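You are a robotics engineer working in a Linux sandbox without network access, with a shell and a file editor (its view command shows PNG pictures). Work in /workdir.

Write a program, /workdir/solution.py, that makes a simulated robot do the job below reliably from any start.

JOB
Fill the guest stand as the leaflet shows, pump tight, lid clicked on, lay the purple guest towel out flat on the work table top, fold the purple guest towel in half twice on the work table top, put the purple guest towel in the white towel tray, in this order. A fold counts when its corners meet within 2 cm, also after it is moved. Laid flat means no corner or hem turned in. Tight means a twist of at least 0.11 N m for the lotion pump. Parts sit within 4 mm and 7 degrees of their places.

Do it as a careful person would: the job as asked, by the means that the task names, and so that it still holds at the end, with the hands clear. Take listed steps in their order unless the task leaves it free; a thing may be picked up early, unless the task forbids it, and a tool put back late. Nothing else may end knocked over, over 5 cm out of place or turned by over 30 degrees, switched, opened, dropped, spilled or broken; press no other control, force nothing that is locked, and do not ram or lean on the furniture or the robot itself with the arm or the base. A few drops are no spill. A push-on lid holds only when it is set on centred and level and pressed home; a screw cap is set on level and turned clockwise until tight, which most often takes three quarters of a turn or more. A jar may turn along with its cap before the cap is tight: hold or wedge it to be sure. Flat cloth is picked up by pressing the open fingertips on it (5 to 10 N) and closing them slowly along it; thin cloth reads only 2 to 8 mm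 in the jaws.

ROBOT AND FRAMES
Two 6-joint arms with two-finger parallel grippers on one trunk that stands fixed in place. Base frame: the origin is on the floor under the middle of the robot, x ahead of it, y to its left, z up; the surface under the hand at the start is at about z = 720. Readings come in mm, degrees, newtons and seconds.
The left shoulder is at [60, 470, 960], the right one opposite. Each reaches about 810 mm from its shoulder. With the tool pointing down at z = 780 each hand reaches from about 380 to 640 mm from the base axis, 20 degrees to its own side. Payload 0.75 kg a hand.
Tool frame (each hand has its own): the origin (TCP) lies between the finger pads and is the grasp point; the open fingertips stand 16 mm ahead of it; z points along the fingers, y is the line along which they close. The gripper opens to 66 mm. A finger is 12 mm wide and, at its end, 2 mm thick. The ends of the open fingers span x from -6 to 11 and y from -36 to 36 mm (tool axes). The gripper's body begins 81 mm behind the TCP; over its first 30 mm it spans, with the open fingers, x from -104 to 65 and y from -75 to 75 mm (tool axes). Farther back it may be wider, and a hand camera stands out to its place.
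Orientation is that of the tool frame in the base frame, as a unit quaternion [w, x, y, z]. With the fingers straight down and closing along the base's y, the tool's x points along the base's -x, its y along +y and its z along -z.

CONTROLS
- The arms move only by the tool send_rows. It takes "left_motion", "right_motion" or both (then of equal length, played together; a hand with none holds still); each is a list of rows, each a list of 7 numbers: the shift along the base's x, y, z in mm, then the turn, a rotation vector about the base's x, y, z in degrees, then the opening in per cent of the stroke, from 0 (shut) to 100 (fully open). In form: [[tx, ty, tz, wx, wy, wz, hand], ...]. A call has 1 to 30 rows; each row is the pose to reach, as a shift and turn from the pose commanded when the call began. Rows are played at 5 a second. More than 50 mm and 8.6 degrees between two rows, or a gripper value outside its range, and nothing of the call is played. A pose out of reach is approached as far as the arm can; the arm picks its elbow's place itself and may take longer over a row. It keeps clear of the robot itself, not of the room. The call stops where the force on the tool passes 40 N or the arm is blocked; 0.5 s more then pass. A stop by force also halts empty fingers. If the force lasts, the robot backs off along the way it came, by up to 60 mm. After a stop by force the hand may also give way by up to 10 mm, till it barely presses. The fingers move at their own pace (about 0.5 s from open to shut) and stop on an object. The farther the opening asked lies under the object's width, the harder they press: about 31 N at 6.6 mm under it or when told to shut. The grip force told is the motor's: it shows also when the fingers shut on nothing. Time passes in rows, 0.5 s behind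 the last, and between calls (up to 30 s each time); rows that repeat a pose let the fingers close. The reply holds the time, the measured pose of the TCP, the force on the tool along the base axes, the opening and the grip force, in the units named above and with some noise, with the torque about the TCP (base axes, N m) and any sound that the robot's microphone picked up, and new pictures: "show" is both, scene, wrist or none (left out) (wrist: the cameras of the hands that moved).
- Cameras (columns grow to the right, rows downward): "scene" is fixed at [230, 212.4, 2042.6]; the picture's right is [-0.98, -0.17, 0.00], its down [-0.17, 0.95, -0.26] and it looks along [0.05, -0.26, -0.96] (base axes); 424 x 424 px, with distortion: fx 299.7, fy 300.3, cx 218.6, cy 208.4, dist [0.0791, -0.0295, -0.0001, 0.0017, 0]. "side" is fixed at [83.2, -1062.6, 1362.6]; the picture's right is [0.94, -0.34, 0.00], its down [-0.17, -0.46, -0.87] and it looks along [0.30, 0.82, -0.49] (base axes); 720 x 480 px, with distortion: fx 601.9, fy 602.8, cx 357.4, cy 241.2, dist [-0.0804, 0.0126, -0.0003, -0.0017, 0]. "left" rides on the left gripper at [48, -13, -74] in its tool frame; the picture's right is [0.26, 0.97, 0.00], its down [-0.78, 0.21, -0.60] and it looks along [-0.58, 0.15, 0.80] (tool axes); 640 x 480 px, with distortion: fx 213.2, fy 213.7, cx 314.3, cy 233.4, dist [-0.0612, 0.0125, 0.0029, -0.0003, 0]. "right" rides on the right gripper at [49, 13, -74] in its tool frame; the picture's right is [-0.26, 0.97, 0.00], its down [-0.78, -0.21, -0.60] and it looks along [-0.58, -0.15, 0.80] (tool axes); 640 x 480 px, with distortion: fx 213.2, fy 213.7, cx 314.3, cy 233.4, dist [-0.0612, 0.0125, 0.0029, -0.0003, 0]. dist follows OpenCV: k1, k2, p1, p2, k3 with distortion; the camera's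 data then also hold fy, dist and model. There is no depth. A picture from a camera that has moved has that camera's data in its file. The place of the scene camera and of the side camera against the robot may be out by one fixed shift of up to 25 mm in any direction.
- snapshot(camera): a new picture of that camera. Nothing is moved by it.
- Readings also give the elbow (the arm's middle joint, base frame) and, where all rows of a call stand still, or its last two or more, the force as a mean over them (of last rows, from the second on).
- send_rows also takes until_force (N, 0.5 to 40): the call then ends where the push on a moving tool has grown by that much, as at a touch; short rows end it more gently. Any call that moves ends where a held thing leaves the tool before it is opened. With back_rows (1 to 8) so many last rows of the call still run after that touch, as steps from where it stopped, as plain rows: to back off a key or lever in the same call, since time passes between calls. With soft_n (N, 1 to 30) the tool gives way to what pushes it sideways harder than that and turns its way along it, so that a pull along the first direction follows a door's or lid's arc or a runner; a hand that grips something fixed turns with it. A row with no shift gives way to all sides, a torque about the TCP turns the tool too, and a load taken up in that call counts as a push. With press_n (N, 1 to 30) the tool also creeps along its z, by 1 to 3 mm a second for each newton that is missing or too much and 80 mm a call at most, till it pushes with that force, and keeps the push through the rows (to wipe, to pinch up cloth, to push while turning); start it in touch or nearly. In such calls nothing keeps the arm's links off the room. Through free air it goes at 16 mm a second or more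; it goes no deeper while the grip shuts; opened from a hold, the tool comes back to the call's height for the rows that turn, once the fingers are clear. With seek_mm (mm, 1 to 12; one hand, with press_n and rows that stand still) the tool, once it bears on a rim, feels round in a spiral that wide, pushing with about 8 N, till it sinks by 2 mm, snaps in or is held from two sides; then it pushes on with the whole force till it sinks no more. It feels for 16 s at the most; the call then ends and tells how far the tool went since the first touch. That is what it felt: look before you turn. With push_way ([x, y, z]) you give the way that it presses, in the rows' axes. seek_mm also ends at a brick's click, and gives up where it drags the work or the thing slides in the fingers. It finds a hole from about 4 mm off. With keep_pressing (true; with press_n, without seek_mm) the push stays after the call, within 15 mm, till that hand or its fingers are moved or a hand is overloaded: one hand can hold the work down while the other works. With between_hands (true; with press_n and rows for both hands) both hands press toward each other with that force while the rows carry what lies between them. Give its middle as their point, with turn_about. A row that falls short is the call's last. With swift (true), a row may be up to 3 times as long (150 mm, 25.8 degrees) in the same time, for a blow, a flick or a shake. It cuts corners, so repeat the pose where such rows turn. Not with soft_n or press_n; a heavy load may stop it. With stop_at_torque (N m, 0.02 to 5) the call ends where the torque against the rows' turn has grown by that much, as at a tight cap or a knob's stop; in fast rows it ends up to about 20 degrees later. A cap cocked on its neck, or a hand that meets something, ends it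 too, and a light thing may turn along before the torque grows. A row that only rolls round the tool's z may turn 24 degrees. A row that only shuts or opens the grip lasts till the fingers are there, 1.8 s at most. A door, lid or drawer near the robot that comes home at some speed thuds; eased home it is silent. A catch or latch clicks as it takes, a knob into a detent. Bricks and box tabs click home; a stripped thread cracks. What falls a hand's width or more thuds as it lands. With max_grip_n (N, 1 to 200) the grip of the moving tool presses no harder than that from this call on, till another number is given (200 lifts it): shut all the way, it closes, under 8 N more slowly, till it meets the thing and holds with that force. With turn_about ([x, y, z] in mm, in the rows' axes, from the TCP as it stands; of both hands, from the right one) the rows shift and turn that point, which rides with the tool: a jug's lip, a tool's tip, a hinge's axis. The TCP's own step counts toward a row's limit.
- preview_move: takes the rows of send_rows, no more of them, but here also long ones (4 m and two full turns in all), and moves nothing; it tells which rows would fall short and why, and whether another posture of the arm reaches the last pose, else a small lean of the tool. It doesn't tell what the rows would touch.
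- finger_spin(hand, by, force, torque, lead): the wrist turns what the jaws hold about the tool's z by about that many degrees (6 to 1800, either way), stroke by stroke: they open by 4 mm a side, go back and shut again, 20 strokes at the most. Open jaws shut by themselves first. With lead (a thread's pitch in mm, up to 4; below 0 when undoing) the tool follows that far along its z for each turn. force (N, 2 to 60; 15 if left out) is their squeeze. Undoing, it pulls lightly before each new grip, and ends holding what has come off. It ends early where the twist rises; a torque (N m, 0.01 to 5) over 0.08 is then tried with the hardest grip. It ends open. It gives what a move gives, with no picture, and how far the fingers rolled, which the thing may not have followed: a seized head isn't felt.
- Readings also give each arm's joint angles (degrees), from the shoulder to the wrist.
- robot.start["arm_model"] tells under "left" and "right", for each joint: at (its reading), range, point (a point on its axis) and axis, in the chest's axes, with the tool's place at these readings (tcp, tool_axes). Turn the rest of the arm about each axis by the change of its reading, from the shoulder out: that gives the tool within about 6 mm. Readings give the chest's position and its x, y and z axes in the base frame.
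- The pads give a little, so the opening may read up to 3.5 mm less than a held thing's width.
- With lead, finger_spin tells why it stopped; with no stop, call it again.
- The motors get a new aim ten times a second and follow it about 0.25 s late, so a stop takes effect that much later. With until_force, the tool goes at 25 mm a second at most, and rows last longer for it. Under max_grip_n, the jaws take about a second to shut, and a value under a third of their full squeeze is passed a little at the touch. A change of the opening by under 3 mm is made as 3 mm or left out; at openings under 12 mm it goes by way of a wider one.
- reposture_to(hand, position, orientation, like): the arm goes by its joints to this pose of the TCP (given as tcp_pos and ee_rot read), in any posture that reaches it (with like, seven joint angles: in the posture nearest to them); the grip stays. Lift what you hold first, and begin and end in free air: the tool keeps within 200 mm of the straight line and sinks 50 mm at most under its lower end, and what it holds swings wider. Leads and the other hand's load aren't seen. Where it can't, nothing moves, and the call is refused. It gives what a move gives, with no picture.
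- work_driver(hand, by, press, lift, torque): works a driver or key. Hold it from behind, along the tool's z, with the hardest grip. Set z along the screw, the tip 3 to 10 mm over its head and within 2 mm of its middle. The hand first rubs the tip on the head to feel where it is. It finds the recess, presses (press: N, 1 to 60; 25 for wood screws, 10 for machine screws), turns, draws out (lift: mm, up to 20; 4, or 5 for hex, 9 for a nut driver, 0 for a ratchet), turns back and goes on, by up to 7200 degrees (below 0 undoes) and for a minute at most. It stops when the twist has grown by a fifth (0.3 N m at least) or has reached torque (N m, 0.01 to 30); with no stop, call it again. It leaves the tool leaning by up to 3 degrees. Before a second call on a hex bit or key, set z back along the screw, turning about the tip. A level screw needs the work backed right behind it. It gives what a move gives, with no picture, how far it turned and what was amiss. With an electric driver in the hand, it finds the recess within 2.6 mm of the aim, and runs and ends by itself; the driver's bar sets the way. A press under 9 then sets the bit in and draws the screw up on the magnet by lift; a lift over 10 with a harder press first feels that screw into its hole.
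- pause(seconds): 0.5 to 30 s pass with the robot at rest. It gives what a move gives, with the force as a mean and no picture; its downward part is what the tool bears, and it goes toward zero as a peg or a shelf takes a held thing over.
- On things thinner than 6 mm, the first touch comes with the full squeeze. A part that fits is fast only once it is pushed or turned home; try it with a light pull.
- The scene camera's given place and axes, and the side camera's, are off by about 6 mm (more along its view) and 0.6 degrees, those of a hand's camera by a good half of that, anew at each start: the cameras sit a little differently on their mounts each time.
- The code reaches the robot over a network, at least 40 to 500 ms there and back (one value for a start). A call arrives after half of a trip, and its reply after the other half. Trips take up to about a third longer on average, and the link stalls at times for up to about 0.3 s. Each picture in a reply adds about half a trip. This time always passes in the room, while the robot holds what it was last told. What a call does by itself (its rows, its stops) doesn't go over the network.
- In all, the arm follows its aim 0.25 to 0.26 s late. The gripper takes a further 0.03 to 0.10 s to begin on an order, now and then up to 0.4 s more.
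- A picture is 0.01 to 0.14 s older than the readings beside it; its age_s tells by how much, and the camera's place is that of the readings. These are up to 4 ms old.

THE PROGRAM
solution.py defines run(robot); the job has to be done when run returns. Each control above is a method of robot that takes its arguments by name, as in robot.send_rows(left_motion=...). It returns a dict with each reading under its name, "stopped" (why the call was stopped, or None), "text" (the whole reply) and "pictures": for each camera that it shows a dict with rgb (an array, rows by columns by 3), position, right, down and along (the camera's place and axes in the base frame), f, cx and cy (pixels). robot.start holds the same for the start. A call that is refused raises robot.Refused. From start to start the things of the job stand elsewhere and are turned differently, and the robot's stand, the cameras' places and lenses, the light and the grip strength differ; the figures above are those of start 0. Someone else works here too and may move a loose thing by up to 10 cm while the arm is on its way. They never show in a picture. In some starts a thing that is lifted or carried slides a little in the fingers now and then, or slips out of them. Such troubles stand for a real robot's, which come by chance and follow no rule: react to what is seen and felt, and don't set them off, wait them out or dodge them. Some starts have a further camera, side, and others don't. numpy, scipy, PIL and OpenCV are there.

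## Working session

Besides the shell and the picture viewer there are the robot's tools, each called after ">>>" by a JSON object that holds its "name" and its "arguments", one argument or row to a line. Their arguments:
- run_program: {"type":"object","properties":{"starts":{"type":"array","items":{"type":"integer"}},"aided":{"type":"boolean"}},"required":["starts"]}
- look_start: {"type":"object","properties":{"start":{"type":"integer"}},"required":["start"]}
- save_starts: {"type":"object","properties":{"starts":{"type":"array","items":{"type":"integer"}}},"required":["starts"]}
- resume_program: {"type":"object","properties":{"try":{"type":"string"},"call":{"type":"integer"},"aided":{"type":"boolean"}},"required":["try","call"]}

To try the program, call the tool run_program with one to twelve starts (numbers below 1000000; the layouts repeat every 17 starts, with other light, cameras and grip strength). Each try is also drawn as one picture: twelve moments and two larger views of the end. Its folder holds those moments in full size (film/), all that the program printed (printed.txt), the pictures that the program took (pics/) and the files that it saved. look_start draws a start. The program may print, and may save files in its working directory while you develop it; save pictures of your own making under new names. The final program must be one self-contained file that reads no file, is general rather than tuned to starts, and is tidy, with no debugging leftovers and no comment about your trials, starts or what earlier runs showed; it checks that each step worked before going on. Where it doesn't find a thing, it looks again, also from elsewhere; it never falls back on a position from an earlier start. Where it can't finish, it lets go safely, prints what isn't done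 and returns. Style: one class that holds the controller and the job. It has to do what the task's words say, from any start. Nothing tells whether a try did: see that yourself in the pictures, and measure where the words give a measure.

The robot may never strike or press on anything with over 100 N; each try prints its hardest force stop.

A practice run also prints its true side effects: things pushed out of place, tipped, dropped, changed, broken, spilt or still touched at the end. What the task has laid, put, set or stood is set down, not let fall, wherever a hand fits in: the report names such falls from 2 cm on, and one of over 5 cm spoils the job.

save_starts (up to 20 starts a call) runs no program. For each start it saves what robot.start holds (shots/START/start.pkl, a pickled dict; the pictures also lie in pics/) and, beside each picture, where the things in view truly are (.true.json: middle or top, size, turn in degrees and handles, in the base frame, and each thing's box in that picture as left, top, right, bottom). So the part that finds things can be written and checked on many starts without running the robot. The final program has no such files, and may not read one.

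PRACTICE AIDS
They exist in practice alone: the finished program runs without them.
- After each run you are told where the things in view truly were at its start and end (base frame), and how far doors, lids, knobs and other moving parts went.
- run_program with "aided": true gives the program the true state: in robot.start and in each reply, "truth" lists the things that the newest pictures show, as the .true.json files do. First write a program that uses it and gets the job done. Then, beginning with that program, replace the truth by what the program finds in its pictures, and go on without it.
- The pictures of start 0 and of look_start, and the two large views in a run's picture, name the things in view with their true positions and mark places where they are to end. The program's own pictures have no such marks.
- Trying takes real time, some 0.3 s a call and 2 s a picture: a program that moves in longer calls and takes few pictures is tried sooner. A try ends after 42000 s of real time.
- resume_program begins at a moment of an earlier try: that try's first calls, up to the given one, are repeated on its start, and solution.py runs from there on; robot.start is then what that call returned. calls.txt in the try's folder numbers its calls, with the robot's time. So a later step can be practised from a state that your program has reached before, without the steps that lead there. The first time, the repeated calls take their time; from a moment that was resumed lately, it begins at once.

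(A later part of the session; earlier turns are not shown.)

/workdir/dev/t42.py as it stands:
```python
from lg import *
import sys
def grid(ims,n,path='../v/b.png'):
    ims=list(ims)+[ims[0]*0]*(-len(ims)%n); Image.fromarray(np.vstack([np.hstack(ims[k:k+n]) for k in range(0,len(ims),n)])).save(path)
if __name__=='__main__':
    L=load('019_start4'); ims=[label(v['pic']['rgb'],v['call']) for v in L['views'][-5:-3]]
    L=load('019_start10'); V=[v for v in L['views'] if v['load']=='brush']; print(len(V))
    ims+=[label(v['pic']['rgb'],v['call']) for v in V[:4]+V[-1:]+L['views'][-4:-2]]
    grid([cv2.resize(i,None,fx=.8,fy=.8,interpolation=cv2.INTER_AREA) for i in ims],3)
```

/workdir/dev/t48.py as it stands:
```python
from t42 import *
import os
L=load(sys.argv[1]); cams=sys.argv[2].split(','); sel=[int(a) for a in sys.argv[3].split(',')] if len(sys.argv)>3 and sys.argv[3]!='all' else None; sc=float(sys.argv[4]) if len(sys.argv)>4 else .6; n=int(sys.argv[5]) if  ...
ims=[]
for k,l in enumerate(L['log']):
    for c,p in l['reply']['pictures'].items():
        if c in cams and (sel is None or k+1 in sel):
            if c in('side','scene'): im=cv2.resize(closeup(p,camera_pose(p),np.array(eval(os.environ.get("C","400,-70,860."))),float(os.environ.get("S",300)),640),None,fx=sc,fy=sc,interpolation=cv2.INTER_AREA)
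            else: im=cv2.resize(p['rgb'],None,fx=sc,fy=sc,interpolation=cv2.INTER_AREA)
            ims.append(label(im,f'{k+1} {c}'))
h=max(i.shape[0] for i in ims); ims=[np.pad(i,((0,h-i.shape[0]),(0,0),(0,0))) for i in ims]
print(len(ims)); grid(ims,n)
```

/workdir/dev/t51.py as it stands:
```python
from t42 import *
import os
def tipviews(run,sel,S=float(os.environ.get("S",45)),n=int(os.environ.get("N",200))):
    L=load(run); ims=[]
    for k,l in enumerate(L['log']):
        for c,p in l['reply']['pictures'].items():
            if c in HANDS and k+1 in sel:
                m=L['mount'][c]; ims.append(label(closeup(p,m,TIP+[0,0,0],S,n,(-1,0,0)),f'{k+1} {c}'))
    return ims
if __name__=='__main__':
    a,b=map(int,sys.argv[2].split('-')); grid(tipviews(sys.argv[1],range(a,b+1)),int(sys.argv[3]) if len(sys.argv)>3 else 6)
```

```bash
cd /workdir/dev && cat job_base.py cloth.py
```

```text
# ---------------------------------------------------------------- the job

class Trouble(Exception):
    """A step that could not be done."""


class Slipped(Trouble):
    """The load is no longer in the fingers."""


class Job:
    """Drives both arms, keeps an estimate of where they and the things are, and does the job.

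    The estimate is a Kalman filter. Per arm it holds six joint offsets, a shift and a small error
    that changes with posture; per board (the stand and the trays) its place and turn on the table."""

    DRIFT = np.array([1.0, 1.0, 1.0, 0.25, 0.25, 0.25])
    PLAY, CREEP = 0.1, 0.01

    def __init__(self, robot):
        self.robot, self.reply = robot, robot.start
        self.arm = {hand: arm_of(robot.start, hand) for hand in HANDS}
        self.q = {hand: self.arm[hand]['at'] for hand in HANDS}
        self.opening = {hand: STROKE for hand in HANDS}
        self.part = {'left': np.arange(15), 'right': 15 + np.arange(15)}
        self.part.update({name: 30 + 3 * k + np.arange(3) for k, name in enumerate(BOARDS)})
        self.state, self.cov = np.zeros(39), np.eye(39)
        self.known, self.empty = set(), {'dish', 'flask', 'mug', 'socket'}
        self.table = {hand: np.array([200.0, 160, 100]) for hand in HANDS}
        self.trail = {hand: TRAIL.copy() for hand in HANDS}
        self.trail_cov = {hand: TRAIL_SPREAD[:, None] ** 2 * np.eye(4) for hand in HANDS}
        self.aim, self.goal, self.stands, self.load, self.in_hand = {}, {}, {}, None, None
        self.mount, self.fresh, self.heard = {}, dict(robot.start['pictures']), ''
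        for hand in HANDS:
            self.first_guess(hand)
            self.take(robot.start, hand)
            self.lose_aim(hand)
            self.fit_mount(hand, robot.start['pictures'][hand])

    # ------------------------------------------------------------ where the hands are

    def first_guess(self, hand):
        """The joints may be off by degrees, but over the table the tool's place is off by millimetres only."""
        arm = self.arm[hand]
        q, _ = arm_joints(arm, frame([440, 250 if hand == 'left' else -300, 820], tool_axes()), arm['at'], 30)
        mix = np.eye(15)
        mix[6:9, :6] = -arm_pose(arm, q)[1][:3]
        spread = np.r_[[1.8] * 6, [3.5] * 3, self.DRIFT]
        self.cov[np.ix_(self.part[hand], self.part[hand])] = mix @ np.diag(spread ** 2) @ mix.T

    def reading(self, hand):
        w, x, y, z = self.reply[hand + '_ee_rot']
        return frame(self.reply[hand + '_tcp_pos'], Rotation.from_quat([x, y, z, w]).as_matrix())

    def take(self, reply, hand):
        self.reply = reply
        q, _ = arm_joints(self.arm[hand], self.reading(hand), np.array(reply[hand + '_joint angles'])[JOINTS])
        kept, drift = np.exp(-np.linalg.norm(q - self.q[hand]) / 60), self.part[hand][9:]
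        self.state[drift] *= kept
        self.cov[drift] *= kept
        self.cov[:, drift] *= kept
        self.cov[drift, drift] += (1 - kept ** 2 + self.PLAY * (kept < 0.999)) * self.DRIFT ** 2
        self.cov[range(30, 39), range(30, 39)] += self.CREEP * np.tile([1, 1, 0.1], 3) * (kept < 0.999)
        self.trail_cov[hand][:, 0, 0] += 0.002 * (kept < 0.999) + 0.25 * (1 - kept) ** 2
        self.q[hand] = q

    def error_rows(self, hand, q):
        """The rows that give, from the state, how far the tool lies from its reading at q."""
        rows = np.zeros((6, len(self.state)))
        rows[:, self.part[hand]] = np.c_[arm_pose(self.arm[hand], q)[1], np.eye(6, 3), np.eye(6)]
        return rows

    def pose(self, hand):
        """Where the tool truly is."""
        return nudged(arm_pose(self.arm[hand], self.q[hand])[0], self.error_rows(hand, self.q[hand]) @ self.state)

    def joints_for(self, hand, goal, q=None):
        """The readings at which the tool truly is at goal, and the room they leave to their limits."""
        q = self.q[hand] if q is None else q
        for _ in range(2):
            error = self.error_rows(hand, q) @ self.state
            q, room = arm_joints(self.arm[hand], nudged(goal, -error), q)
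        return q, room

    def gap(self, hand):
        return self.reply[hand + '_opening']

    def push(self, hand):
        """How hard the hand presses down, in newtons."""
        return self.reply.get(hand + '_mean force', self.reply[hand + '_force'])[2]

    # ------------------------------------------------------------ moving

    def call(self, control, **arguments):
        reply = getattr(self.robot, control)(**arguments)
        self.fresh = dict(reply.get('pictures') or {})
        self.heard += ''.join(line for line in reply['text'].splitlines() if line.startswith('heard'))
        for hand in HANDS:
            self.take(reply, hand)
        return reply

    def glide(self, paths, openings=None, speed=150.0, show=False, touch=False, pressed=False, **options):
        """Move hands through lists of true poses, together; returns why the robot stopped, or None.

        While a joint moves it is commanded ahead by as much as it trails, which is learnt on the way.
        With touch the path may end inside something, which the soft arm then presses on; pressed paths
        go on from where the last one ended and are commanded as they are."""
        paths = {hand: [self.goal[hand] if pressed else self.pose(hand)] + list(np.reshape(path, (-1, 4, 4)))
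                 for hand, path in paths.items()}
        legs = np.array([[offset(b, a) for a, b in zip(path, path[1:])] for path in paths.values()])
        legs = np.maximum(np.linalg.norm(legs[..., :3], axis=2) / speed, np.linalg.norm(legs[..., 3:], axis=2) / 27)
        knots = np.r_[0, np.cumsum(legs.max(0) + 1e-3)]
        count = int(np.ceil(5 * knots[-1] + min(2.0, 10 * knots[-1])))
        pace = np.minimum(np.minimum(np.arange(count) + 1, count - np.arange(count)), 3.0)
        times = knots[-1] * np.cumsum(pace) / pace.sum()
        commands, ends, sizes = {}, {}, dict(self.opening)
        for hand, path in paths.items():
            q, way, aims = self.q[hand], np.zeros(6), [self.aim[hand]]
            for pose in along_path(path, knots, times):
                before, q = q, self.joints_for(hand, pose, q)[0]
                way = np.clip(way + (q - before) / 0.08, -1, 1) * (not pressed)
                aims.append(self.aim_for(hand, q, way))
            ends[hand], self.goal[hand] = (aims[-1], way, self.aim_for(hand, q, 0 * way)), path[-1]
            commands[hand] = [arm_pose(self.arm[hand], aim)[0] for aim in aims + [ends[hand][2]]]
        self.opening.update(openings or {})
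        for rows in np.array_split(np.arange(1, count + 2), count // 28 + 1):
            motions = {}
            for hand in paths:
                size = np.interp(rows, [0, count], [sizes[hand], self.opening[hand]]) * 100 / STROKE
                motions[hand + '_motion'] = self.rows_for([commands[hand][k] for k in np.r_[rows[0] - 1, rows]], size)
            reply = self.call('send_rows', show='wrist' if show and rows[-1] > count else 'none', **motions, **options)
            if reply['stopped'] or 'out of reach' in reply['text']:
                self.lose_aim(*paths)
                say('  STOP', len(self.robot.log), reply['stopped'], extra(reply))
                return reply['stopped'] or 'the way is out of reach'
        for hand, (aim, way, self.aim[hand]) in ends.items():
            if not touch and np.linalg.norm(offset(self.goal[hand], self.pose(hand))[:3]) > 25:
                self.lose_aim(hand)
            elif not touch:
                self.learn_trail(hand, aim, way)
        return None

    def aim_for(self, hand, q, way):
        """The command under which the joints come to q, moving this way."""
        return q + (trail_terms(self.arm[hand], q, way) * self.trail[hand]).sum(1)

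    def learn_trail(self, hand, aim, way):
        terms, cov = trail_terms(self.arm[hand], self.q[hand], way), self.trail_cov[hand]
        for j in np.flatnonzero(np.abs(way) > 0.99):
            gain = cov[j] @ terms[j] / (terms[j] @ cov[j] @ terms[j] + 0.14 ** 2)
            self.trail[hand][j] += gain * np.clip(aim[j] - self.q[hand][j] - terms[j] @ self.trail[hand][j], -1.5, 1.5)
            cov[j] -= np.outer(gain, terms[j] @ cov[j])

    def lose_aim(self, *hands):
        """The robot has chosen the command itself; take it to lie where the arm rests."""
        for hand in hands:
            self.aim[hand], self.goal[hand] = self.aim_for(hand, self.q[hand], np.zeros(6)), self.pose(hand)
            self.trail_cov[hand][:, 0, 0] += TRAIL_SPREAD[:, 0] ** 2

    @staticmethod
    def rows_for(poses, sizes):
        """Rows that lead from the first pose through the others, within the limits on a row's length and turn."""
        rows, last = [], poses[0]
        for pose, size in zip(poses[1:], sizes):
            step = offset(pose, last)
            last = nudged(last, step / max(1.0, np.linalg.norm(step[:3]) / 49, np.linalg.norm(step[3:]) / 8.4))
            rows.append([*offset(last, poses[0]).tolist(), float(size)])
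        return rows

    def move(self, hand, path, opening=None, **options):
        return self.glide({hand: path}, None if opening is None else {hand: opening}, **options)

    def settle(self, hand, goal, within=0.6, tries=4):
        """Correct the hand until it is at goal."""
        for _ in range(tries):
            error = offset(goal, self.pose(hand))
            if np.linalg.norm(error * [1, 1, 0.5, 1, 1, 0.5]) < within:
                break
            self.move(hand, goal, speed=40)

    def grip(self, openings, rows=3, **options):
        """Change the hands' openings over so many rows, with the arms still."""
        motions = {hand + '_motion': [[0.0] * 6 + [float(s) * 100 / STROKE]
                                      for s in np.r_[np.linspace(self.opening[hand], size, rows + 1)[1:], size]]
                   for hand, size in openings.items()}
        self.opening.update(openings)
        return self.call('send_rows', **motions, **options)

    # ------------------------------------------------------------ looking

    def fit_mount(self, hand, pic):
        """Find the camera's true place on the hand from the edges of the fingers."""
        given, edges = inverse(self.reading(hand)) @ camera_pose(pic), finger_edges(self.gap(hand))
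        dark = np.ones(len(edges), bool), np.tile([-1.0, 0, 0], (len(edges), 1))
        change = fit_edges(lab_image(pic['rgb']), lambda x: project(pic, nudged(given, x), edges), lambda x, c: dark,
                           np.zeros(6), [2.5] * 3 + [0.3] * 3, [24, 14, 8, 4, 2])[0]
        self.mount[hand] = nudged(given, change)

    def look(self, hand):
        """A view from the hand's camera, with the estimate brought up to date from the boards in it."""
        pic = self.fresh.pop(hand, None) or self.robot.snapshot(camera=hand)['pictures'][hand]
        view = SimpleNamespace(pic=pic, lab=lab_image(pic['rgb']), cam=self.pose(hand) @ self.mount[hand],
                               hidden=finger_mask(pic, self.mount[hand], self.gap(hand)), hand=hand)
        colour = table_colour(pic, view.cam, view.hidden)
        if colour is not None:
            self.table[hand] = colour
        view.tint = tint_of(pic['rgb'], self.table[hand])
        view.covered = view.hidden | self.load_mask(view)
        for name in sorted(self.known):
            self.sight(view, name)
        return view

    def board(self, name):
        return board_pose(self.state[self.part[name]])

    def fit_board(self, view, name, state, cov):
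        """Fit a board's outline in a view; gives the new state and covariance, the share of its edges
        that were found and how many those are."""
        rows = np.r_[self.error_rows(view.hand, self.q[view.hand]), np.eye(len(state))[self.part[name]]]
        start, spread = rows @ state, rows @ cov @ rows.T
        read = arm_pose(self.arm[view.hand], self.q[view.hand])[0]

        def camera(x):
            return inverse(board_pose(x[6:])) @ nudged(read, x[:6]) @ self.mount[view.hand]

        chords, contrast = board_outline(name, camera(start)[:3, 3], self.empty)
        pixels = project(view.pic, camera(start), chords[:, 0])
        free = ~blocked(apply(board_pose(start[6:]), chords[:, 0]), view.cam[:3, 3], self.cylinders()) & \
            (np.linalg.norm(chords[:, 0] - camera(start)[:3, 3], axis=1) < 480)
        shown = free & (sample(1 - view.covered, pixels, cv2.BORDER_CONSTANT) > 0)
        if shown.sum() < 30:
            return state, cov, 0.0, 0
        doubt = np.sqrt(sum((project(view.pic, camera(start + 0.1 * e), chords[shown, 0]) - pixels[shown]) ** 2
                            for e in np.linalg.cholesky(spread).T).sum(1)) / 0.1
        reaches = [r for r in (30, 20, 12, 8) if r < 4 * np.median(doubt)] + [5, 3]
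        x, left, seen, miss = fit_edges(view.lab, lambda x: project(view.pic, camera(x), chords),
                                        lambda x, c: (free & (sample(view.covered, c[:, 0]) == 0), contrast),
                                        start, spread, reaches)
        if seen.sum() < 30:
            return state, cov, 0.0, 0
        gain = cov @ rows.T @ np.linalg.inv(spread)
        found = miss[seen] < 1.0
        return state + gain @ (x - start), cov - gain @ (spread - left) @ gain.T, found.mean(), found.sum()

    def adopt(self, view, state, cov):
        self.state, self.cov = state, (cov + cov.T) / 2
        view.cam = self.pose(view.hand) @ self.mount[view.hand]

    def sight(self, view, name):
        """Update the estimate from a board; where it fits poorly, the arm or the board may have shifted."""
        state, cov, share, found = self.fit_board(view, name, self.state, self.cov)
        if found and share < 0.75:
            wider, loose = self.cov.copy(), np.r_[self.part[view.hand][9:], self.part[name]]
            wider[loose, loose] += np.r_[3 * self.DRIFT, 2.5, 2.5, 0.8] ** 2
            again = self.fit_board(view, name, self.state, wider)
            if again[2] > share + 0.12:
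                state, cov, share, found = again
        if share > 0.55:
            self.adopt(view, state, cov)
        elif found:
            self.find_board(view, name, 0.75, 70)

    def find_board(self, view, name, least=0.6, edges=30):
        """Search a view for a board, wherever it stands; tells whether it was found."""
        part, fits = self.part[name], []
        for guess in board_guesses(name, view):
            state, cov = self.state.copy(), self.cov.copy()
            state[part], cov[part], cov[:, part] = guess, 0, 0
            cov[part, part] = np.array([20.0, 20.0, 6.0]) ** 2
            fits.append(self.fit_board(view, name, state, cov))
        state, cov, share, found = max(fits, key=lambda fit: fit[3])
        if share < least or found < edges:
            return False
        self.adopt(view, state, cov)
        self.known.add(name)
        return True


# ---------------------------------------------------------------- the towel

LONG, SHORT = 355.0, 275.0
FOLDED = 182.0                                            # its length when folded twice
THIN = 1.5                                                # the least that cloth reads in the jaws
INSET = 11.0                                              # a corner is held this far along its hem
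BITE, SPRING = 44.0, 44.0                                 # how much of the strip's end is pinched up, and springs out when let go
INNER_GAIN = 12.0                                         # how much longer the inner layer comes out of the second fold
FACING = {'left': -90.0, 'right': 90.0}                   # headings of the hands when they hold an edge between them
CELL = 2.0
GRID = np.stack(np.meshgrid(np.arange(130, 850, CELL), np.arange(-560, 560, CELL), indexing='ij'), -1)


def purple(tint):
    """From 0 to 1: how much of each pixel is the towel's colour."""
    return np.clip(np.minimum((tint[..., 1] + tint[..., 0] - 0.1) / 0.6, (tint[..., 0] + 0.3) / 0.2), 0, 1)


def towel_outline(views, level=TABLE + 3):
    """The towel's outline from above, counterclockwise in steps of CELL, and which of its points border on what no view shows."""
    cloth, weight = np.zeros((2, *GRID.shape[:2]))
    for view in views:
        points = np.dstack([GRID, np.full(GRID.shape[:2], level)])
        pixels = project(view.pic, view.cam, points)
        steep = unit(view.cam[:3, 3] - points)[..., 2] ** 12 * (sample(1 - view.hidden, pixels, cv2.BORDER_CONSTANT) > 0)
        cloth, weight = cloth + steep * sample(purple(view.tint), pixels), weight + steep
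    seen = weight > 0.6 ** 12
    mask = cv2.morphologyEx((seen & (cloth > weight / 2)).astype(np.uint8), cv2.MORPH_CLOSE, np.ones((3, 3), np.uint8))
    contours = cv2.findContours(mask, cv2.RETR_EXTERNAL, cv2.CHAIN_APPROX_NONE)[0]
    if not contours:
        return np.zeros((0, 2)), np.zeros(0, bool)
    columns, rows = max(contours, key=cv2.contourArea)[:, 0].T
    points, unsure = GRID[rows, columns], cv2.dilate(1 - seen.astype(np.uint8), np.ones((5, 5), np.uint8))[rows, columns]
    points = sum(np.roll(points, k, 0) for k in (-1, 0, 1)) / 3
    along = np.r_[0, np.cumsum(np.linalg.norm(np.roll(points, -1, 0) - points, axis=1))]
    even = [np.interp(np.arange(0, along[-1], CELL), along[:-1], v, period=along[-1]) for v in (*points.T, unsure)]
    return np.stack(even[:2], 1), even[2] > 0


def cross(a, b):
    return a[..., 0] * b[..., 1] - a[..., 1] * b[..., 0]


def area_of(outline):
    return cross(outline, np.roll(outline, -1, 0)).sum() / 2


def corners_of(outline, unsure):
    """The outline's corners, each with its place, its two edges' directions, its angle and how cleanly it is cut."""
    def ahead(steps):
        return np.roll(outline, -steps, 0) - outline

    angles = np.degrees(np.arctan2(cross(ahead(9), ahead(-9)), (ahead(9) * ahead(-9)).sum(1))) % 360
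    corners = []
    for k in np.flatnonzero((angles < 130) & (angles <= np.min([np.roll(angles, s) for s in range(-10, 11)], axis=0))):
        sides = [outline[(k + sign * np.arange(3, 19)) % len(outline)] for sign in (1, -1)]
        if unsure[(k + np.arange(-8, 9)) % len(outline)].any():
            continue
        edges = unit([side[-5:].mean(0) - side[:5].mean(0) for side in sides])
        rough = max(np.abs(cross(side - side.mean(0), edge)).max() for side, edge in zip(sides, edges))
        angle = np.degrees(np.arctan2(cross(*edges), edges[0] @ edges[1])) % 360
        blunt, point = 0.0, outline[k]
        if 40 < angle < 140:
            meeting = sides[0].mean(0) + edges[0] * cross(sides[1].mean(0) - sides[0].mean(0), edges[1]) / cross(*edges)
            blunt = np.linalg.norm(meeting - point)
            point = meeting if blunt < 6 else point
        if angle < 135:
            corners.append(SimpleNamespace(point=point, edges=edges, inward=unit(edges.sum(0)), angle=angle, flaw=rough + blunt))
    return corners


def edge_of(outline, unsure, point, outward, half):
    """The outline's edge that faces outward, within half to either side of point: where it passes point, and which way it faces."""
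    axes = np.array([outward, [-outward[1], outward[0]]])
    out, along = ((outline - point) @ axes.T).T
    facing = unit(np.roll(outline, -3, 0) - np.roll(outline, 3, 0)) @ axes[1] > 0.85
    chosen = facing & ~unsure & (np.abs(along) < half) & (np.abs(out) < 110)
    if chosen.sum() * CELL < 0.7 * half:
        return None
    slope, level = theilslopes(out[chosen], along[chosen], method='joint')[:2]
    return point + level * axes[0], unit(axes[0] - slope * axes[1])


def middle_of(outline, unsure, point, outward):
    """The middle of the folded towel's end at point, measured from its near side where that shows."""
    near = np.array([-outward[1], outward[0]]) * np.sign(outward[1])
    side = edge_of(outline, unsure, point - 60 * outward + SHORT / 4 * near, near, 35)
    return point + ((side[0] - point) @ near - SHORT / 4) * near if side else point


def rectangle_of(corners):
    """If there are four corners: the far ones by hand, and the lengths of the sides from the far one round; else None."""
    if len(corners) != 4:
        return None
    points = np.array([corner.point for corner in corners])
    k = np.argmax(points[:, 0] + np.roll(points[:, 0], -1))
    return {'right': corners[k], 'left': corners[(k + 1) % 4]}, np.roll(np.linalg.norm(np.roll(points, -1, 0) - points, axis=1), -k)
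```

>>> {"name": "run_program", "arguments": {
  "starts": [0,13],
  "aided": true
}}

```text
start 0: the program ran to its end; ended at 264 s after 94 calls; force stops 0; side effects: guest towel purple is still touched; picture: runs/040_start0/film.png
truly, at the start (base frame, mm): guest stand middle [510.0, -390.0, 745.0], turned -90.0 degrees; round soap dish middle [369.0, -325.0, 739.0], turned -94.0 degrees; round rose soap middle [304.0, -321.0, 736.0], turned -94.0 degrees; tooth mug middle [365.0, -398.0, 763.0], turned -94.0 degrees; guest toothbrush middle [263.0, -408.0, 736.0], turned -4.0 degrees; lotion flask middle [301.0, -378.0, 763.0], turned -94.0 degrees; cotton wool pot middle [302.0, -439.0, 745.0], turned -94.0 degrees; lotion pump middle [351.0, -479.0, 759.0], turned -94.0 degrees; wooden pot lid middle [478.0, -442.0, 756.0], turned -90.0 degrees; purple guest towel middle [426.0, -70.0, 739.0], its own corners [[344.0, 19.0, 724.0], [419.0, -93.0, 723.0], [344.0, -180.0, 723.0], [556.0, -42.0, 723.0]], 30% lying open; work table top top [600.0, -38.0, 720.0], turned -90.0 degrees; guest towel tray top [456.0, 278.0, 725.0], turned -85.0 degrees; toiletries tray middle [317.0, -397.0, 745.0], turned -94.0 degrees; white towel tray middle [456.0, 278.0, 735.0], turned -85.0 degrees
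truly, at the end (base frame, mm): guest stand middle [510.0, -390.0, 745.0], turned -90.0 degrees; round soap dish middle [369.0, -325.0, 739.0], turned -94.0 degrees; round rose soap middle [304.0, -321.0, 736.0], turned -94.0 degrees; tooth mug middle [365.0, -398.0, 763.0], turned -94.0 degrees; guest toothbrush middle [263.0, -408.0, 736.0], turned -4.0 degrees; lotion flask middle [301.0, -378.0, 763.0], turned -94.0 degrees; cotton wool pot middle [302.0, -439.0, 745.0], turned -94.0 degrees; lotion pump middle [351.0, -479.0, 759.0], turned -94.0 degrees; wooden pot lid middle [478.0, -442.0, 756.0], turned -90.0 degrees; purple guest towel middle [339.0, -11.0, 758.0], its own corners [[277.0, 71.0, 840.0], [285.0, -162.0, 723.0], [278.0, -156.0, 737.0], [286.0, 73.0, 855.0]], 34% lying open; work table top top [600.0, -38.0, 720.0], turned -90.0 degrees; guest towel tray top [456.0, 278.0, 725.0], turned -85.0 degrees; white towel tray middle [456.0, 278.0, 735.0], turned -85.0 degrees
CRASH Trouble('an arm was stopped: the way is out of reach')

start 13: the program ran to its end; ended at 947 s after 314 calls; force stops 0; side effects: none; picture: runs/040_start13/film.png
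truly, at the start (base frame, mm): guest stand middle [460.0, -490.0, 745.0], turned -90.0 degrees; round soap dish middle [325.0, -415.0, 739.0], turned -90.0 degrees; round rose soap middle [260.0, -415.0, 736.0], turned -90.0 degrees; tooth mug middle [326.0, -488.0, 763.0], turned -90.0 degrees; guest toothbrush middle [225.0, -506.0, 736.0], turned 0.0 degrees; lotion flask middle [261.0, -472.0, 763.0], turned -90.0 degrees; cotton wool pot middle [266.0, -533.0, 745.0], turned -90.0 degrees; lotion pump middle [318.0, -570.0, 759.0], turned -90.0 degrees; wooden pot lid middle [428.0, -542.0, 756.0], turned -90.0 degrees; purple guest towel middle [376.0, -170.0, 739.0], its own corners [[294.0, -81.0, 724.0], [369.0, -193.0, 723.0], [294.0, -280.0, 723.0], [506.0, -142.0, 723.0]], 30% lying open; work table top top [550.0, -138.0, 720.0], turned -90.0 degrees; guest towel tray top [363.0, 159.0, 725.0], turned -92.0 degrees; toiletries tray middle [278.0, -490.0, 745.0], turned -90.0 degrees; white towel tray middle [363.0, 159.0, 735.0], turned -92.0 degrees
truly, at the end (base frame, mm): guest stand middle [460.0, -490.0, 745.0], turned -90.0 degrees; round soap dish middle [325.0, -415.0, 739.0], turned -90.0 degrees; round rose soap middle [260.0, -415.0, 736.0], turned -90.0 degrees; tooth mug middle [326.0, -488.0, 763.0], turned -90.0 degrees; guest toothbrush middle [225.0, -506.0, 736.0], turned 0.0 degrees; lotion flask middle [261.0, -472.0, 763.0], turned -90.0 degrees; cotton wool pot middle [266.0, -533.0, 745.0], turned -90.0 degrees; lotion pump middle [318.0, -570.0, 759.0], turned -90.0 degrees; wooden pot lid middle [428.0, -542.0, 756.0], turned -90.0 degrees; purple guest towel middle [357.0, -164.0, 727.0], its own corners [[496.0, -201.0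, 723.0], [274.0, 42.0, 728.0], [498.0, -119.0, 727.0], [285.0, -376.0, 740.0]], 57% lying open; work table top top [550.0, -138.0, 720.0], turned -90.0 degrees; guest towel tray top [363.0, 159.0, 725.0], turned -92.0 degrees; toiletries tray middle [278.0, -490.0, 745.0], turned -90.0 degrees; white towel tray middle [363.0, 159.0, 735.0], turned -92.0 degrees
truly, parts that move: shipping carton left wall turns from 90 (shut) to 0 (open) degrees: 2 at the start, 2 to 2 on the way, 2 at the end; shipping carton left bottom flap turns from 90 (shut) to 0 (open) degrees: 0 at the start, 0 to 0 on the way, 0 at the end
CRASH Trouble('the towel would not lie flat')
```

```bash
cd /workdir/runs && cut -c1-260 040_start0/log.txt
```

```text
band (252.0, np.float64(-271.5062885556101), np.float64(156.3750661667074))
outline 0.29 [([572, -50], 77, 9), ([349, 14], 27, 4), ([345, -184], 85, 5)]
seen 8 (8) [[344, 19, 724], [419, -93, 723], [344, -180, 723], [556, -42, 723]] 0.3 778.0 gap 66.0 66.0
  pressed left -13 0 [-0.4  2.  -1.7] [-2.0, 3.2, 11.4]
  closed 2.5
  pressed right 21 32 [0.5 0.7 4.5] [-6.0, -4.2, 13.8]
  closed 2.3
  span 215 14.2 [5.6, -6.9, 2.9] [-0.2, -0.8, -3.6] 2.5 2.1
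  span 230 10.6 [8.9, -10.6, 4.4] [7.4, 7.5, 3.5] 2.5 2.1
  span 245 13.1 [-2.5, 0.3, -4.2] [-4.0, -1.2, -4.3] 2.5 2.1
  span 260 5.7 [3.3, -8.1, 2.0] [4.5, 6.8, 2.4] 2.5 2.1
taut 27 (27) [[418, 71, 1069], [389, -37, 762], [474, -217, 822], [417, -177, 1064]] 0.11 1094.0 gap 2.5 2.1
laid 32 (32) [[289, 64, 738], [571, -36, 723], [507, -273, 724], [291, -183, 729]] 0.75 764.0 gap 2.5 1.8
outline 0.97 [([497, -298], 78, 4), ([572, -48], 93, 4), ([243, 62], 87, 3)]
seen 38 (38) [[243, 65, 723], [571, -37, 723], [500, -282, 724], [168, -195, 691]] 0.97 740.0 gap 63.7 65.8
  pressed left -28 4 [ 0.9 -2.1  0.8] [-1.5, 3.7, 13.6]
  closed 4.4
  pressed right -2 40 [1.8 2.4 8.2] [-4.7, -4.9, 13.1]
  closed 3.2
  span 303 11.3 [9.0, -9.5, 3.8] [-0.4, -1.0, -1.2] 4.4 3.0
  span 318 14.1 [-7.0, 5.1, -5.9] [0.5, 0.6, -0.8] 4.4 3.0
  span 333 6.0 [7.6, -8.7, 2.8] [5.2, 6.2, 3.1] 4.4 3.0
taut 55 (55) [[419, 107, 1053], [425, -211, 1057], [502, -241, 827], [406, 82, 788]] 0.12 1069.0 gap 4.4 3.0
laid 59 (59) [[284, 103, 730], [283, -211, 725], [520, -161, 734], [540, 89, 729]] 0.86 746.0 gap 4.4 3.0
outline 1.0 [([251, -256], 87, 3), ([528, -276], 92, 2), ([542, 90], 86, 3), ([264, 87], 83, 2)]
seen 65 (65) [[262, 91, 726], [254, -249, 730], [531, -268, 723], [538, 89, 729]] 0.99 736.0 gap 65.8 65.5
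  sides [366.3 278.2 343.  276.9]
  pressed left -90 16 [2.5 0.6 3.2] [-1.4, 1.3, 13.7]
  closed 4.6
  pressed right 85 0 [-0.4 -0.2  1.8] [-0.4, -0.1, 14.8]
  closed 3.9
top 78 (78) [[274, 105, 723], [286, -251, 727], [350, -231, 787], [348, 109, 789]] 0.52 801.0 gap 4.6 3.9
down 80 (80) [[268, 98, 728], [281, -250, 724], [309, -249, 731], [304, 96, 732]] 0.5 746.0 gap 4.4 3.9
outline 0.5 [([270, -257], 89, 3), ([408, -265], 79, 3), ([391, 104], 88, 5), ([257, 92], 87, 8)]
seen 86 (86) [[257, 95, 723], [282, -251, 723], [275, -246, 739], [269, 93, 741]] 0.51 741.0 gap 65.5 66.0
  strip [147.7 366.6]
  pressed left 5 0 [ 2.8 -4.7  3.5] [-3.5, 5.8, 12.7]
  closed 7.8
held 92 (92) [[275, 103, 750], [284, -246, 723], [277, -239, 738], [282, 101, 761]] 0.49 771.0 gap 7.8 66.0
  STOP 93 None []
  STOP 94 None []
Traceback (most recent call last):
  File "solution.py", line 1997, in dev
    try: body(J, L)
         ~~~~^^^^^^
  File "solution.py", line 2026, in body
    J.draw_into_tray(*J.fold_across(*J.fold_lengthwise(J.flatten())))
                      ~~~~~~~~~~~~~^^^^^^^^^^^^^^^^^^^^^^^^^^^^^^^^^
  File "solution.py", line 1923, in fold_across
    self.lead(along((LONG - BITE - drag + 10, 65), (LONG - BITE - 10, 65), (245, height - 8), (175, height), (115, 92)), heading, show=True)
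    ~~~~~~~~~^^^^^^^^^^^^^^^^^^^^^^^^^^^^^^^^^^^^^^^^^^^^^^^^^^^^^^^^^^^^^^^^^^^^^^^^^^^^^^^^^^^^^^^^^^^^^^^^^^^^^^^^^^^^^^^^^^^^^^^^^^^^^^^
  File "solution.py", line 1744, in lead
    raise Trouble(f'an arm was stopped: {stopped}')
<run_path>.Trouble: an arm was stopped: the way is out of reach
```

```bash
cd /workdir/runs && grep -v '  span' 040_start13/log.txt | cut -c1-220 | head -90; cat ../dev/t50.py ../dev/both.sh
```

```text
band (252.0, np.float64(-374.2764764590976), np.float64(38.25340438449902))
outline 0.28 [([295, -280], 84, 4), ([513, -142], 74, 9), ([362, -90], 107, 7), ([298, -78], 14, 3)]
seen 9 (9) [[294, -81, 724], [369, -193, 723], [294, -280, 723], [506, -142, 723]] 0.3 778.0 gap 66.0 66.0
  pressed left -18 12 [-0.7  2.1  0.7] [-1.8, 5.3, 10.8]
  closed 2.9
  pressed right 70 0 [-1.3 -0.9 -0.3] [-4.8, -2.3, 15.5]
  closed 4.3
taut 37 (37) [[418, 46, 1059], [444, -226, 857], [422, -363, 1061], [458, -92, 888]] 0.26 1086.0 gap 2.7 4.2
laid 41 (41) [[281, 19, 734], [496, -237, 723], [279, -341, 727], [482, -96, 730]] 0.45 760.0 gap 2.5 4.2
outline 0.46 [([269, -359], 46, 18), ([497, -240], 91, 4), ([483, -99], 91, 3), ([264, 17], 59, 10)]
seen 47 (47) [[266, 23, 723], [497, -236, 723], [268, -354, 728], [483, -96, 729]] 0.48 759.0 gap 66.0 64.0
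  pressed left -73 0 [ 2.6 -2.2  0.6] [-1.2, 1.6, 12.4]
  closed 3.0
  pressed right 119 0 [-0.4  0.1  0.4] [-5.8, -2.6, 16.8]
  closed 4.6
taut 66 (66) [[414, 23, 1053], [421, -339, 1062], [419, -347, 821], [460, -221, 1033]] 0.19 1081.0 gap 3.0 4.6
laid 70 (70) [[281, 19, 725], [282, -334, 728], [516, -354, 735], [215, -207, 723]] 0.53 753.0 gap 2.9 4.6
outline 0.54 [([214, -212], 92, 4), ([250, -323], 100, 2), ([518, -353], 47, 13), ([302, -46], 48, 7), ([278, 18], 62, 8)]
seen 76 (76) [[278, 18, 731], [253, -320, 738], [516, -355, 735], [215, -208, 723]] 0.59 756.0 gap 66.0 65.5
  pressed right 94 0 [-1.  -2.  -1.8] [-0.9, -1.8, 10.9]
  closed 2.5
outline 0.51 [([314, -340], 90, 3), ([478, 12], 28, 2), ([454, 22], 81, 9), ([408, 33], 98, 7), ([257, -113], 105, 2)]
seen 95 (95) [[349, -176, 723], [314, -337, 728], [385, -257, 723], [443, -3, 723]] 0.52 761.0 gap 66.0 64.0
  pressed left -93 16 [2.6 0.1 3.8] [-1.6, 3.3, 16.4]
  closed 3.9
  pressed right 105 0 [-0.6 -1.  -2. ] [-5.5, -3.5, 12.7]
  closed 2.4
taut 114 (114) [[400, -84, 859], [425, -362, 1077], [455, -187, 878], [431, 38, 1024]] 0.23 1077.0 gap 3.8 2.2
laid 118 (118) [[471, -85, 723], [278, -338, 744], [493, -201, 736], [321, 28, 729]] 0.53 753.0 gap 3.3 2.2
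outline 0.54 [([264, -355], 78, 6), ([497, -205], 91, 4), ([468, -89], 92, 3), ([261, 37], 66, 7)]
seen 124 (124) [[471, -85, 723], [267, -349, 726], [497, -201, 723], [265, 35, 769]] 0.56 769.0 gap 65.5 65.5
  pressed left -41 36 [ 1.2 -2.9  3.7] [-1.6, 2.7, 9.0]
  closed 4.0
  pressed right 13 0 [-3.8 -2.3 -2.3] [-2.5, -3.0, 15.2]
  closed 4.0
taut 145 (145) [[419, -27, 1044], [424, -311, 1058], [437, -83, 953], [381, 43, 839]] 0.2 1068.0 gap 3.9 4.0
laid 150 (150) [[296, -31, 728], [283, -306, 733], [397, -78, 743], [475, 40, 728]] 0.36 752.0 gap 3.9 4.0
  STOP 152 None []
outline 0.35 [([286, -317], 45, 10), ([446, 39], 51, 10), ([238, 20], 62, 15)]
seen 157 (157) [[269, 14, 748], [292, -316, 733], [364, -58, 736], [449, 41, 724]] 0.36 752.0 gap 64.0 66.0
outline 0.35 [([287, -317], 43, 12), ([447, 38], 53, 11), ([238, 17], 62, 15)]
seen 161 (161) [[269, 14, 748], [292, -316, 733], [364, -58, 736], [449, 41, 724]] 0.36 752.0 gap 64.0 66.0
  pressed right 86 40 [2.6 2.9 7.5] [1.2, -0.6, 12.2]
  closed 3.1
outline 0.31 [([303, -360], 71, 7), ([456, -103], 86, 4), ([381, -84], 108, 5), ([303, -128], 116, 5)]
seen 177 (177) [[466, -190, 729], [367, -99, 724], [456, -100, 728], [307, -363, 736]] 0.31 768.0 gap 64.0 64.3
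  pressed right 71 0 [-2.6 -2.4 -4.3] [-1.8, -1.0, -1.2]
  closed 2.5
outline 0.34 [([393, -286], 77, 6), ([456, -192], 116, 10), ([504, -117], 90, 4), ([394, -47], 113, 3), ([292, -66], 84, 4)]
seen 195 (195) [[463, -185, 728], [380, -47, 727], [504, -115, 730], [393, -281, 725]] 0.34 768.0 gap 64.0 64.3
  pressed left -81 8 [-0.2 -1.9  6. ] [0.2, -3.6, 14.7]
  closed 5.1
  pressed right 90 4 [ 0.3 -1.9 -1.7] [-1.7, -0.8, 13.3]
  closed 3.9
taut 217 (217) [[446, -136, 903], [461, 5, 963], [433, -129, 835], [421, -319, 1062]] 0.16 1074.0 gap 4.0 3.9
laid 222 (222) [[444, -129, 731], [336, 44, 731], [501, -99, 730], [281, -315, 733]] 0.43 757.0 gap 3.6 3.9
outline 0.45 [([248, -319], 40, 1), ([501, -101], 90, 4), ([333, 50], 80, 5)]
seen 228 (228) [[446, -129, 731], [336, 44, 731], [501, -99, 731], [252, -313, 742]] 0.46 753.0 gap 64.3 65.8
  pressed left -88 0 [-1.1  1.2  0.6] [-1.8, 3.7, 13.8]
  closed 3.0
  pressed right 62 0 [-3.4 -2.9 -4.7] [-2.1, -1.8, 6.9]
  closed 2.2
taut 250 (250) [[504, -200, 910], [425, 40, 1034], [528, -128, 871], [427, -366, 1095]] 0.35 1097.0 gap 2.9 2.2
laid 254 (254) [[470, -202, 739], [287, 25, 723], [506, -122, 730], [277, -340, 767]] 0.5 769.0 gap 2.9 2.2
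outline 0.56 [([255, -367], 54, 7), ([508, -128], 92, 5), ([293, 42], 88, 2)]
seen 260 (260) [[472, -204, 731], [297, 45, 726], [508, -124, 731], [257, -360, 738]] 0.56 753.0 gap 65.8 65.7
  pressed left -91 0 [ 0.4 -0.5 -0.1] [-1.8, 4.1, 13.0]
  closed 2.2
  pressed right -41 0 [ 0.  -0.2  1.8] [1.0, -0.2, 14.1]
  closed 2.9
taut 280 (280) [[393, -37, 736], [410, -41, 1062], [418, -280, 1074], [464, -301, 733]] 0.11 1074.0 gap 2.1 2.5
laid 285 (285) [[583, -21, 724], [281, -47, 749], [282, -287, 744], [609, -299, 727]] 0.88 749.0 gap 2.1 2.5
outline 0.96 [([253, -318], 92, 5), ([611, -303], 89, 4), ([584, -22], 86, 4), ([260, -65], 82, 7), ([239, -70], 35, 2)]
seen 291 (291) [[583, -21, 724], [236, -62, 740], [255, -314, 723], [609, -299, 725]] 0.96 745.0 gap 66.0 65.8
  pressed left -17 0 [1.3 1.1 0.6] [2.0, -3.9, 11.9]
  closed 3.9
  pressed right 6 0 [-0.6  0.3  0.8] [-0.7, -0.7, 10.8]
  closed 3.4
taut 308 (308) [[447, -189, 861], [409, 59, 1054], [424, -123, 844], [424, -344, 1071]] 0.19 1073.0 gap 3.6 3.3
laid 312 (312) [[499, -201, 736], [288, 44, 738], [499, -117, 727], [277, -320, 743]] 0.52 754.0 gap 3.4 3.3
Traceback (most recent call last):
  File "solution.py", line 1997, in dev
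    try: body(J, L)
         ~~~~^^^^^^
  File "solution.py", line 2026, in body
    J.draw_into_tray(*J.fold_across(*J.fold_lengthwise(J.flatten())))
                                                       ~~~~~~~~~^^
  File "solution.py", line 1845, in flatten
    raise Trouble('the towel would not lie flat')
<run_path>.Trouble: the towel would not lie flat
from t49 import *
def maps(run,s=.8,box=(200,660,-360,240)):
    L=load(run); ims=[]; V=L['views']
    for k,v in enumerate(V):
        if v['tag']:
            vs=V[k+1-v['tag']:k+1]; ims.append(mapim([view_of(L,u) for u in vs],v['truth'].get('purple guest towel',{}).get('own_corners'),box,s,tag='%s %d x%d'%(run,v['call'],v['tag'])))
    return ims
if __name__=='__main__': grid([i for r in sys.argv[1].split(',') for i in maps(r)[int(sys.argv[2]) if len(sys.argv)>2 else 0:]],int(sys.argv[3]) if len(sys.argv)>3 else 3,'../v/a.png')
# usage: both.sh C S tipS [scale] : side peeks + fingertip views of the last run
R=$(ls ../runs | tail -1); echo $R; cat ../runs/$R/log.txt; C=$1 S=$2 python t48.py $R side all ${4:-.36} 6 >/dev/null; cp ../v/b.png ../v/a.png;  S=$3 N=172 python t51.py $R 1-300 8; python -c "
from PIL import Image; a,b=Image.open('../v/a.png'),Image.open('../v/b.png'); c=Image.new('RGB',(max(a.width,b.width),a.height+b.height)); c.paste(a); c.paste(b,(0,a.height)); c.save('../v/b.png')"
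```

```bash
cd /workdir/dev && sed -i 's/box=(200,660,-360,240)/box=(160,660,-420,200)/' t50.py && python t50.py 040_start13 0 4 && cat t49.py
```

```text
from t42 import *
def ortho(v,box=(180,640,-400,250),s=1.0,level=723):
    x,y=np.meshgrid(np.arange(box[1],box[0],-1/s),np.arange(box[3],box[2],-1/s),indexing='ij')
    px=project(v.pic,v.cam,np.stack([x,y,level+0*x],-1)); im=sample(v.pic['rgb'],px,cv2.BORDER_CONSTANT); ok=sample(1-v.hidden,px,cv2.BORDER_CONSTANT)>0
    return im,ok
def mapim(vs,truth=None,box=(180,640,-400,250),s=1.0,level=723,tag='',verbose=True):
    im,ok=ortho(vs[0],box,s,level)
    for v in vs[1:]:
        a,b=ortho(v,box,s,level); im[~ok]=a[~ok]; ok|=b
    im=np.ascontiguousarray(im); P=lambda p:(int(round((box[3]-p[1])*s)),int(round((box[1]-p[0])*s)))
    o,u=towel_outline(vs,level)
    for p,b in zip(o[::2],u[::2]): cv2.circle(im,P(p),0,(255,0,0) if b else (0,255,0),-1)
    cs=corners_of(o,u) if len(o)>40 else []
    for c in cs:
        cv2.circle(im,P(c.point),4,(255,255,0),1); cv2.putText(im,'%d/%.0f'%(c.angle,c.flaw),P(c.point-14*c.inward),0,.4,(0,0,0),1)
    if truth is not None:
        for k,p in enumerate(truth): cv2.drawMarker(im,P(p),(255,0,0),0,7); cv2.putText(im,str(k),P(np.add(p[:2],[4,-4])),0,.35,(255,255,255),1)
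    return label(im,'%s area %.2f'%(tag,area_of(o)/LONG/SHORT))
if __name__=='__main__':
    L=load(sys.argv[1]); V={v['call']:v for v in L['views']}; print(list(V))
    ims=[]
    for g in sys.argv[2].split(','):
        vs=[V[int(k)] for k in g.split('+')]; ims.append(mapim([view_of(L,v) for v in vs],vs[-1]['truth'].get('purple guest towel',{}).get('own_corners'),tag=g,s=float(sys.argv[3]) if len(sys.argv)>3 else .8))
    grid(ims,3)
```

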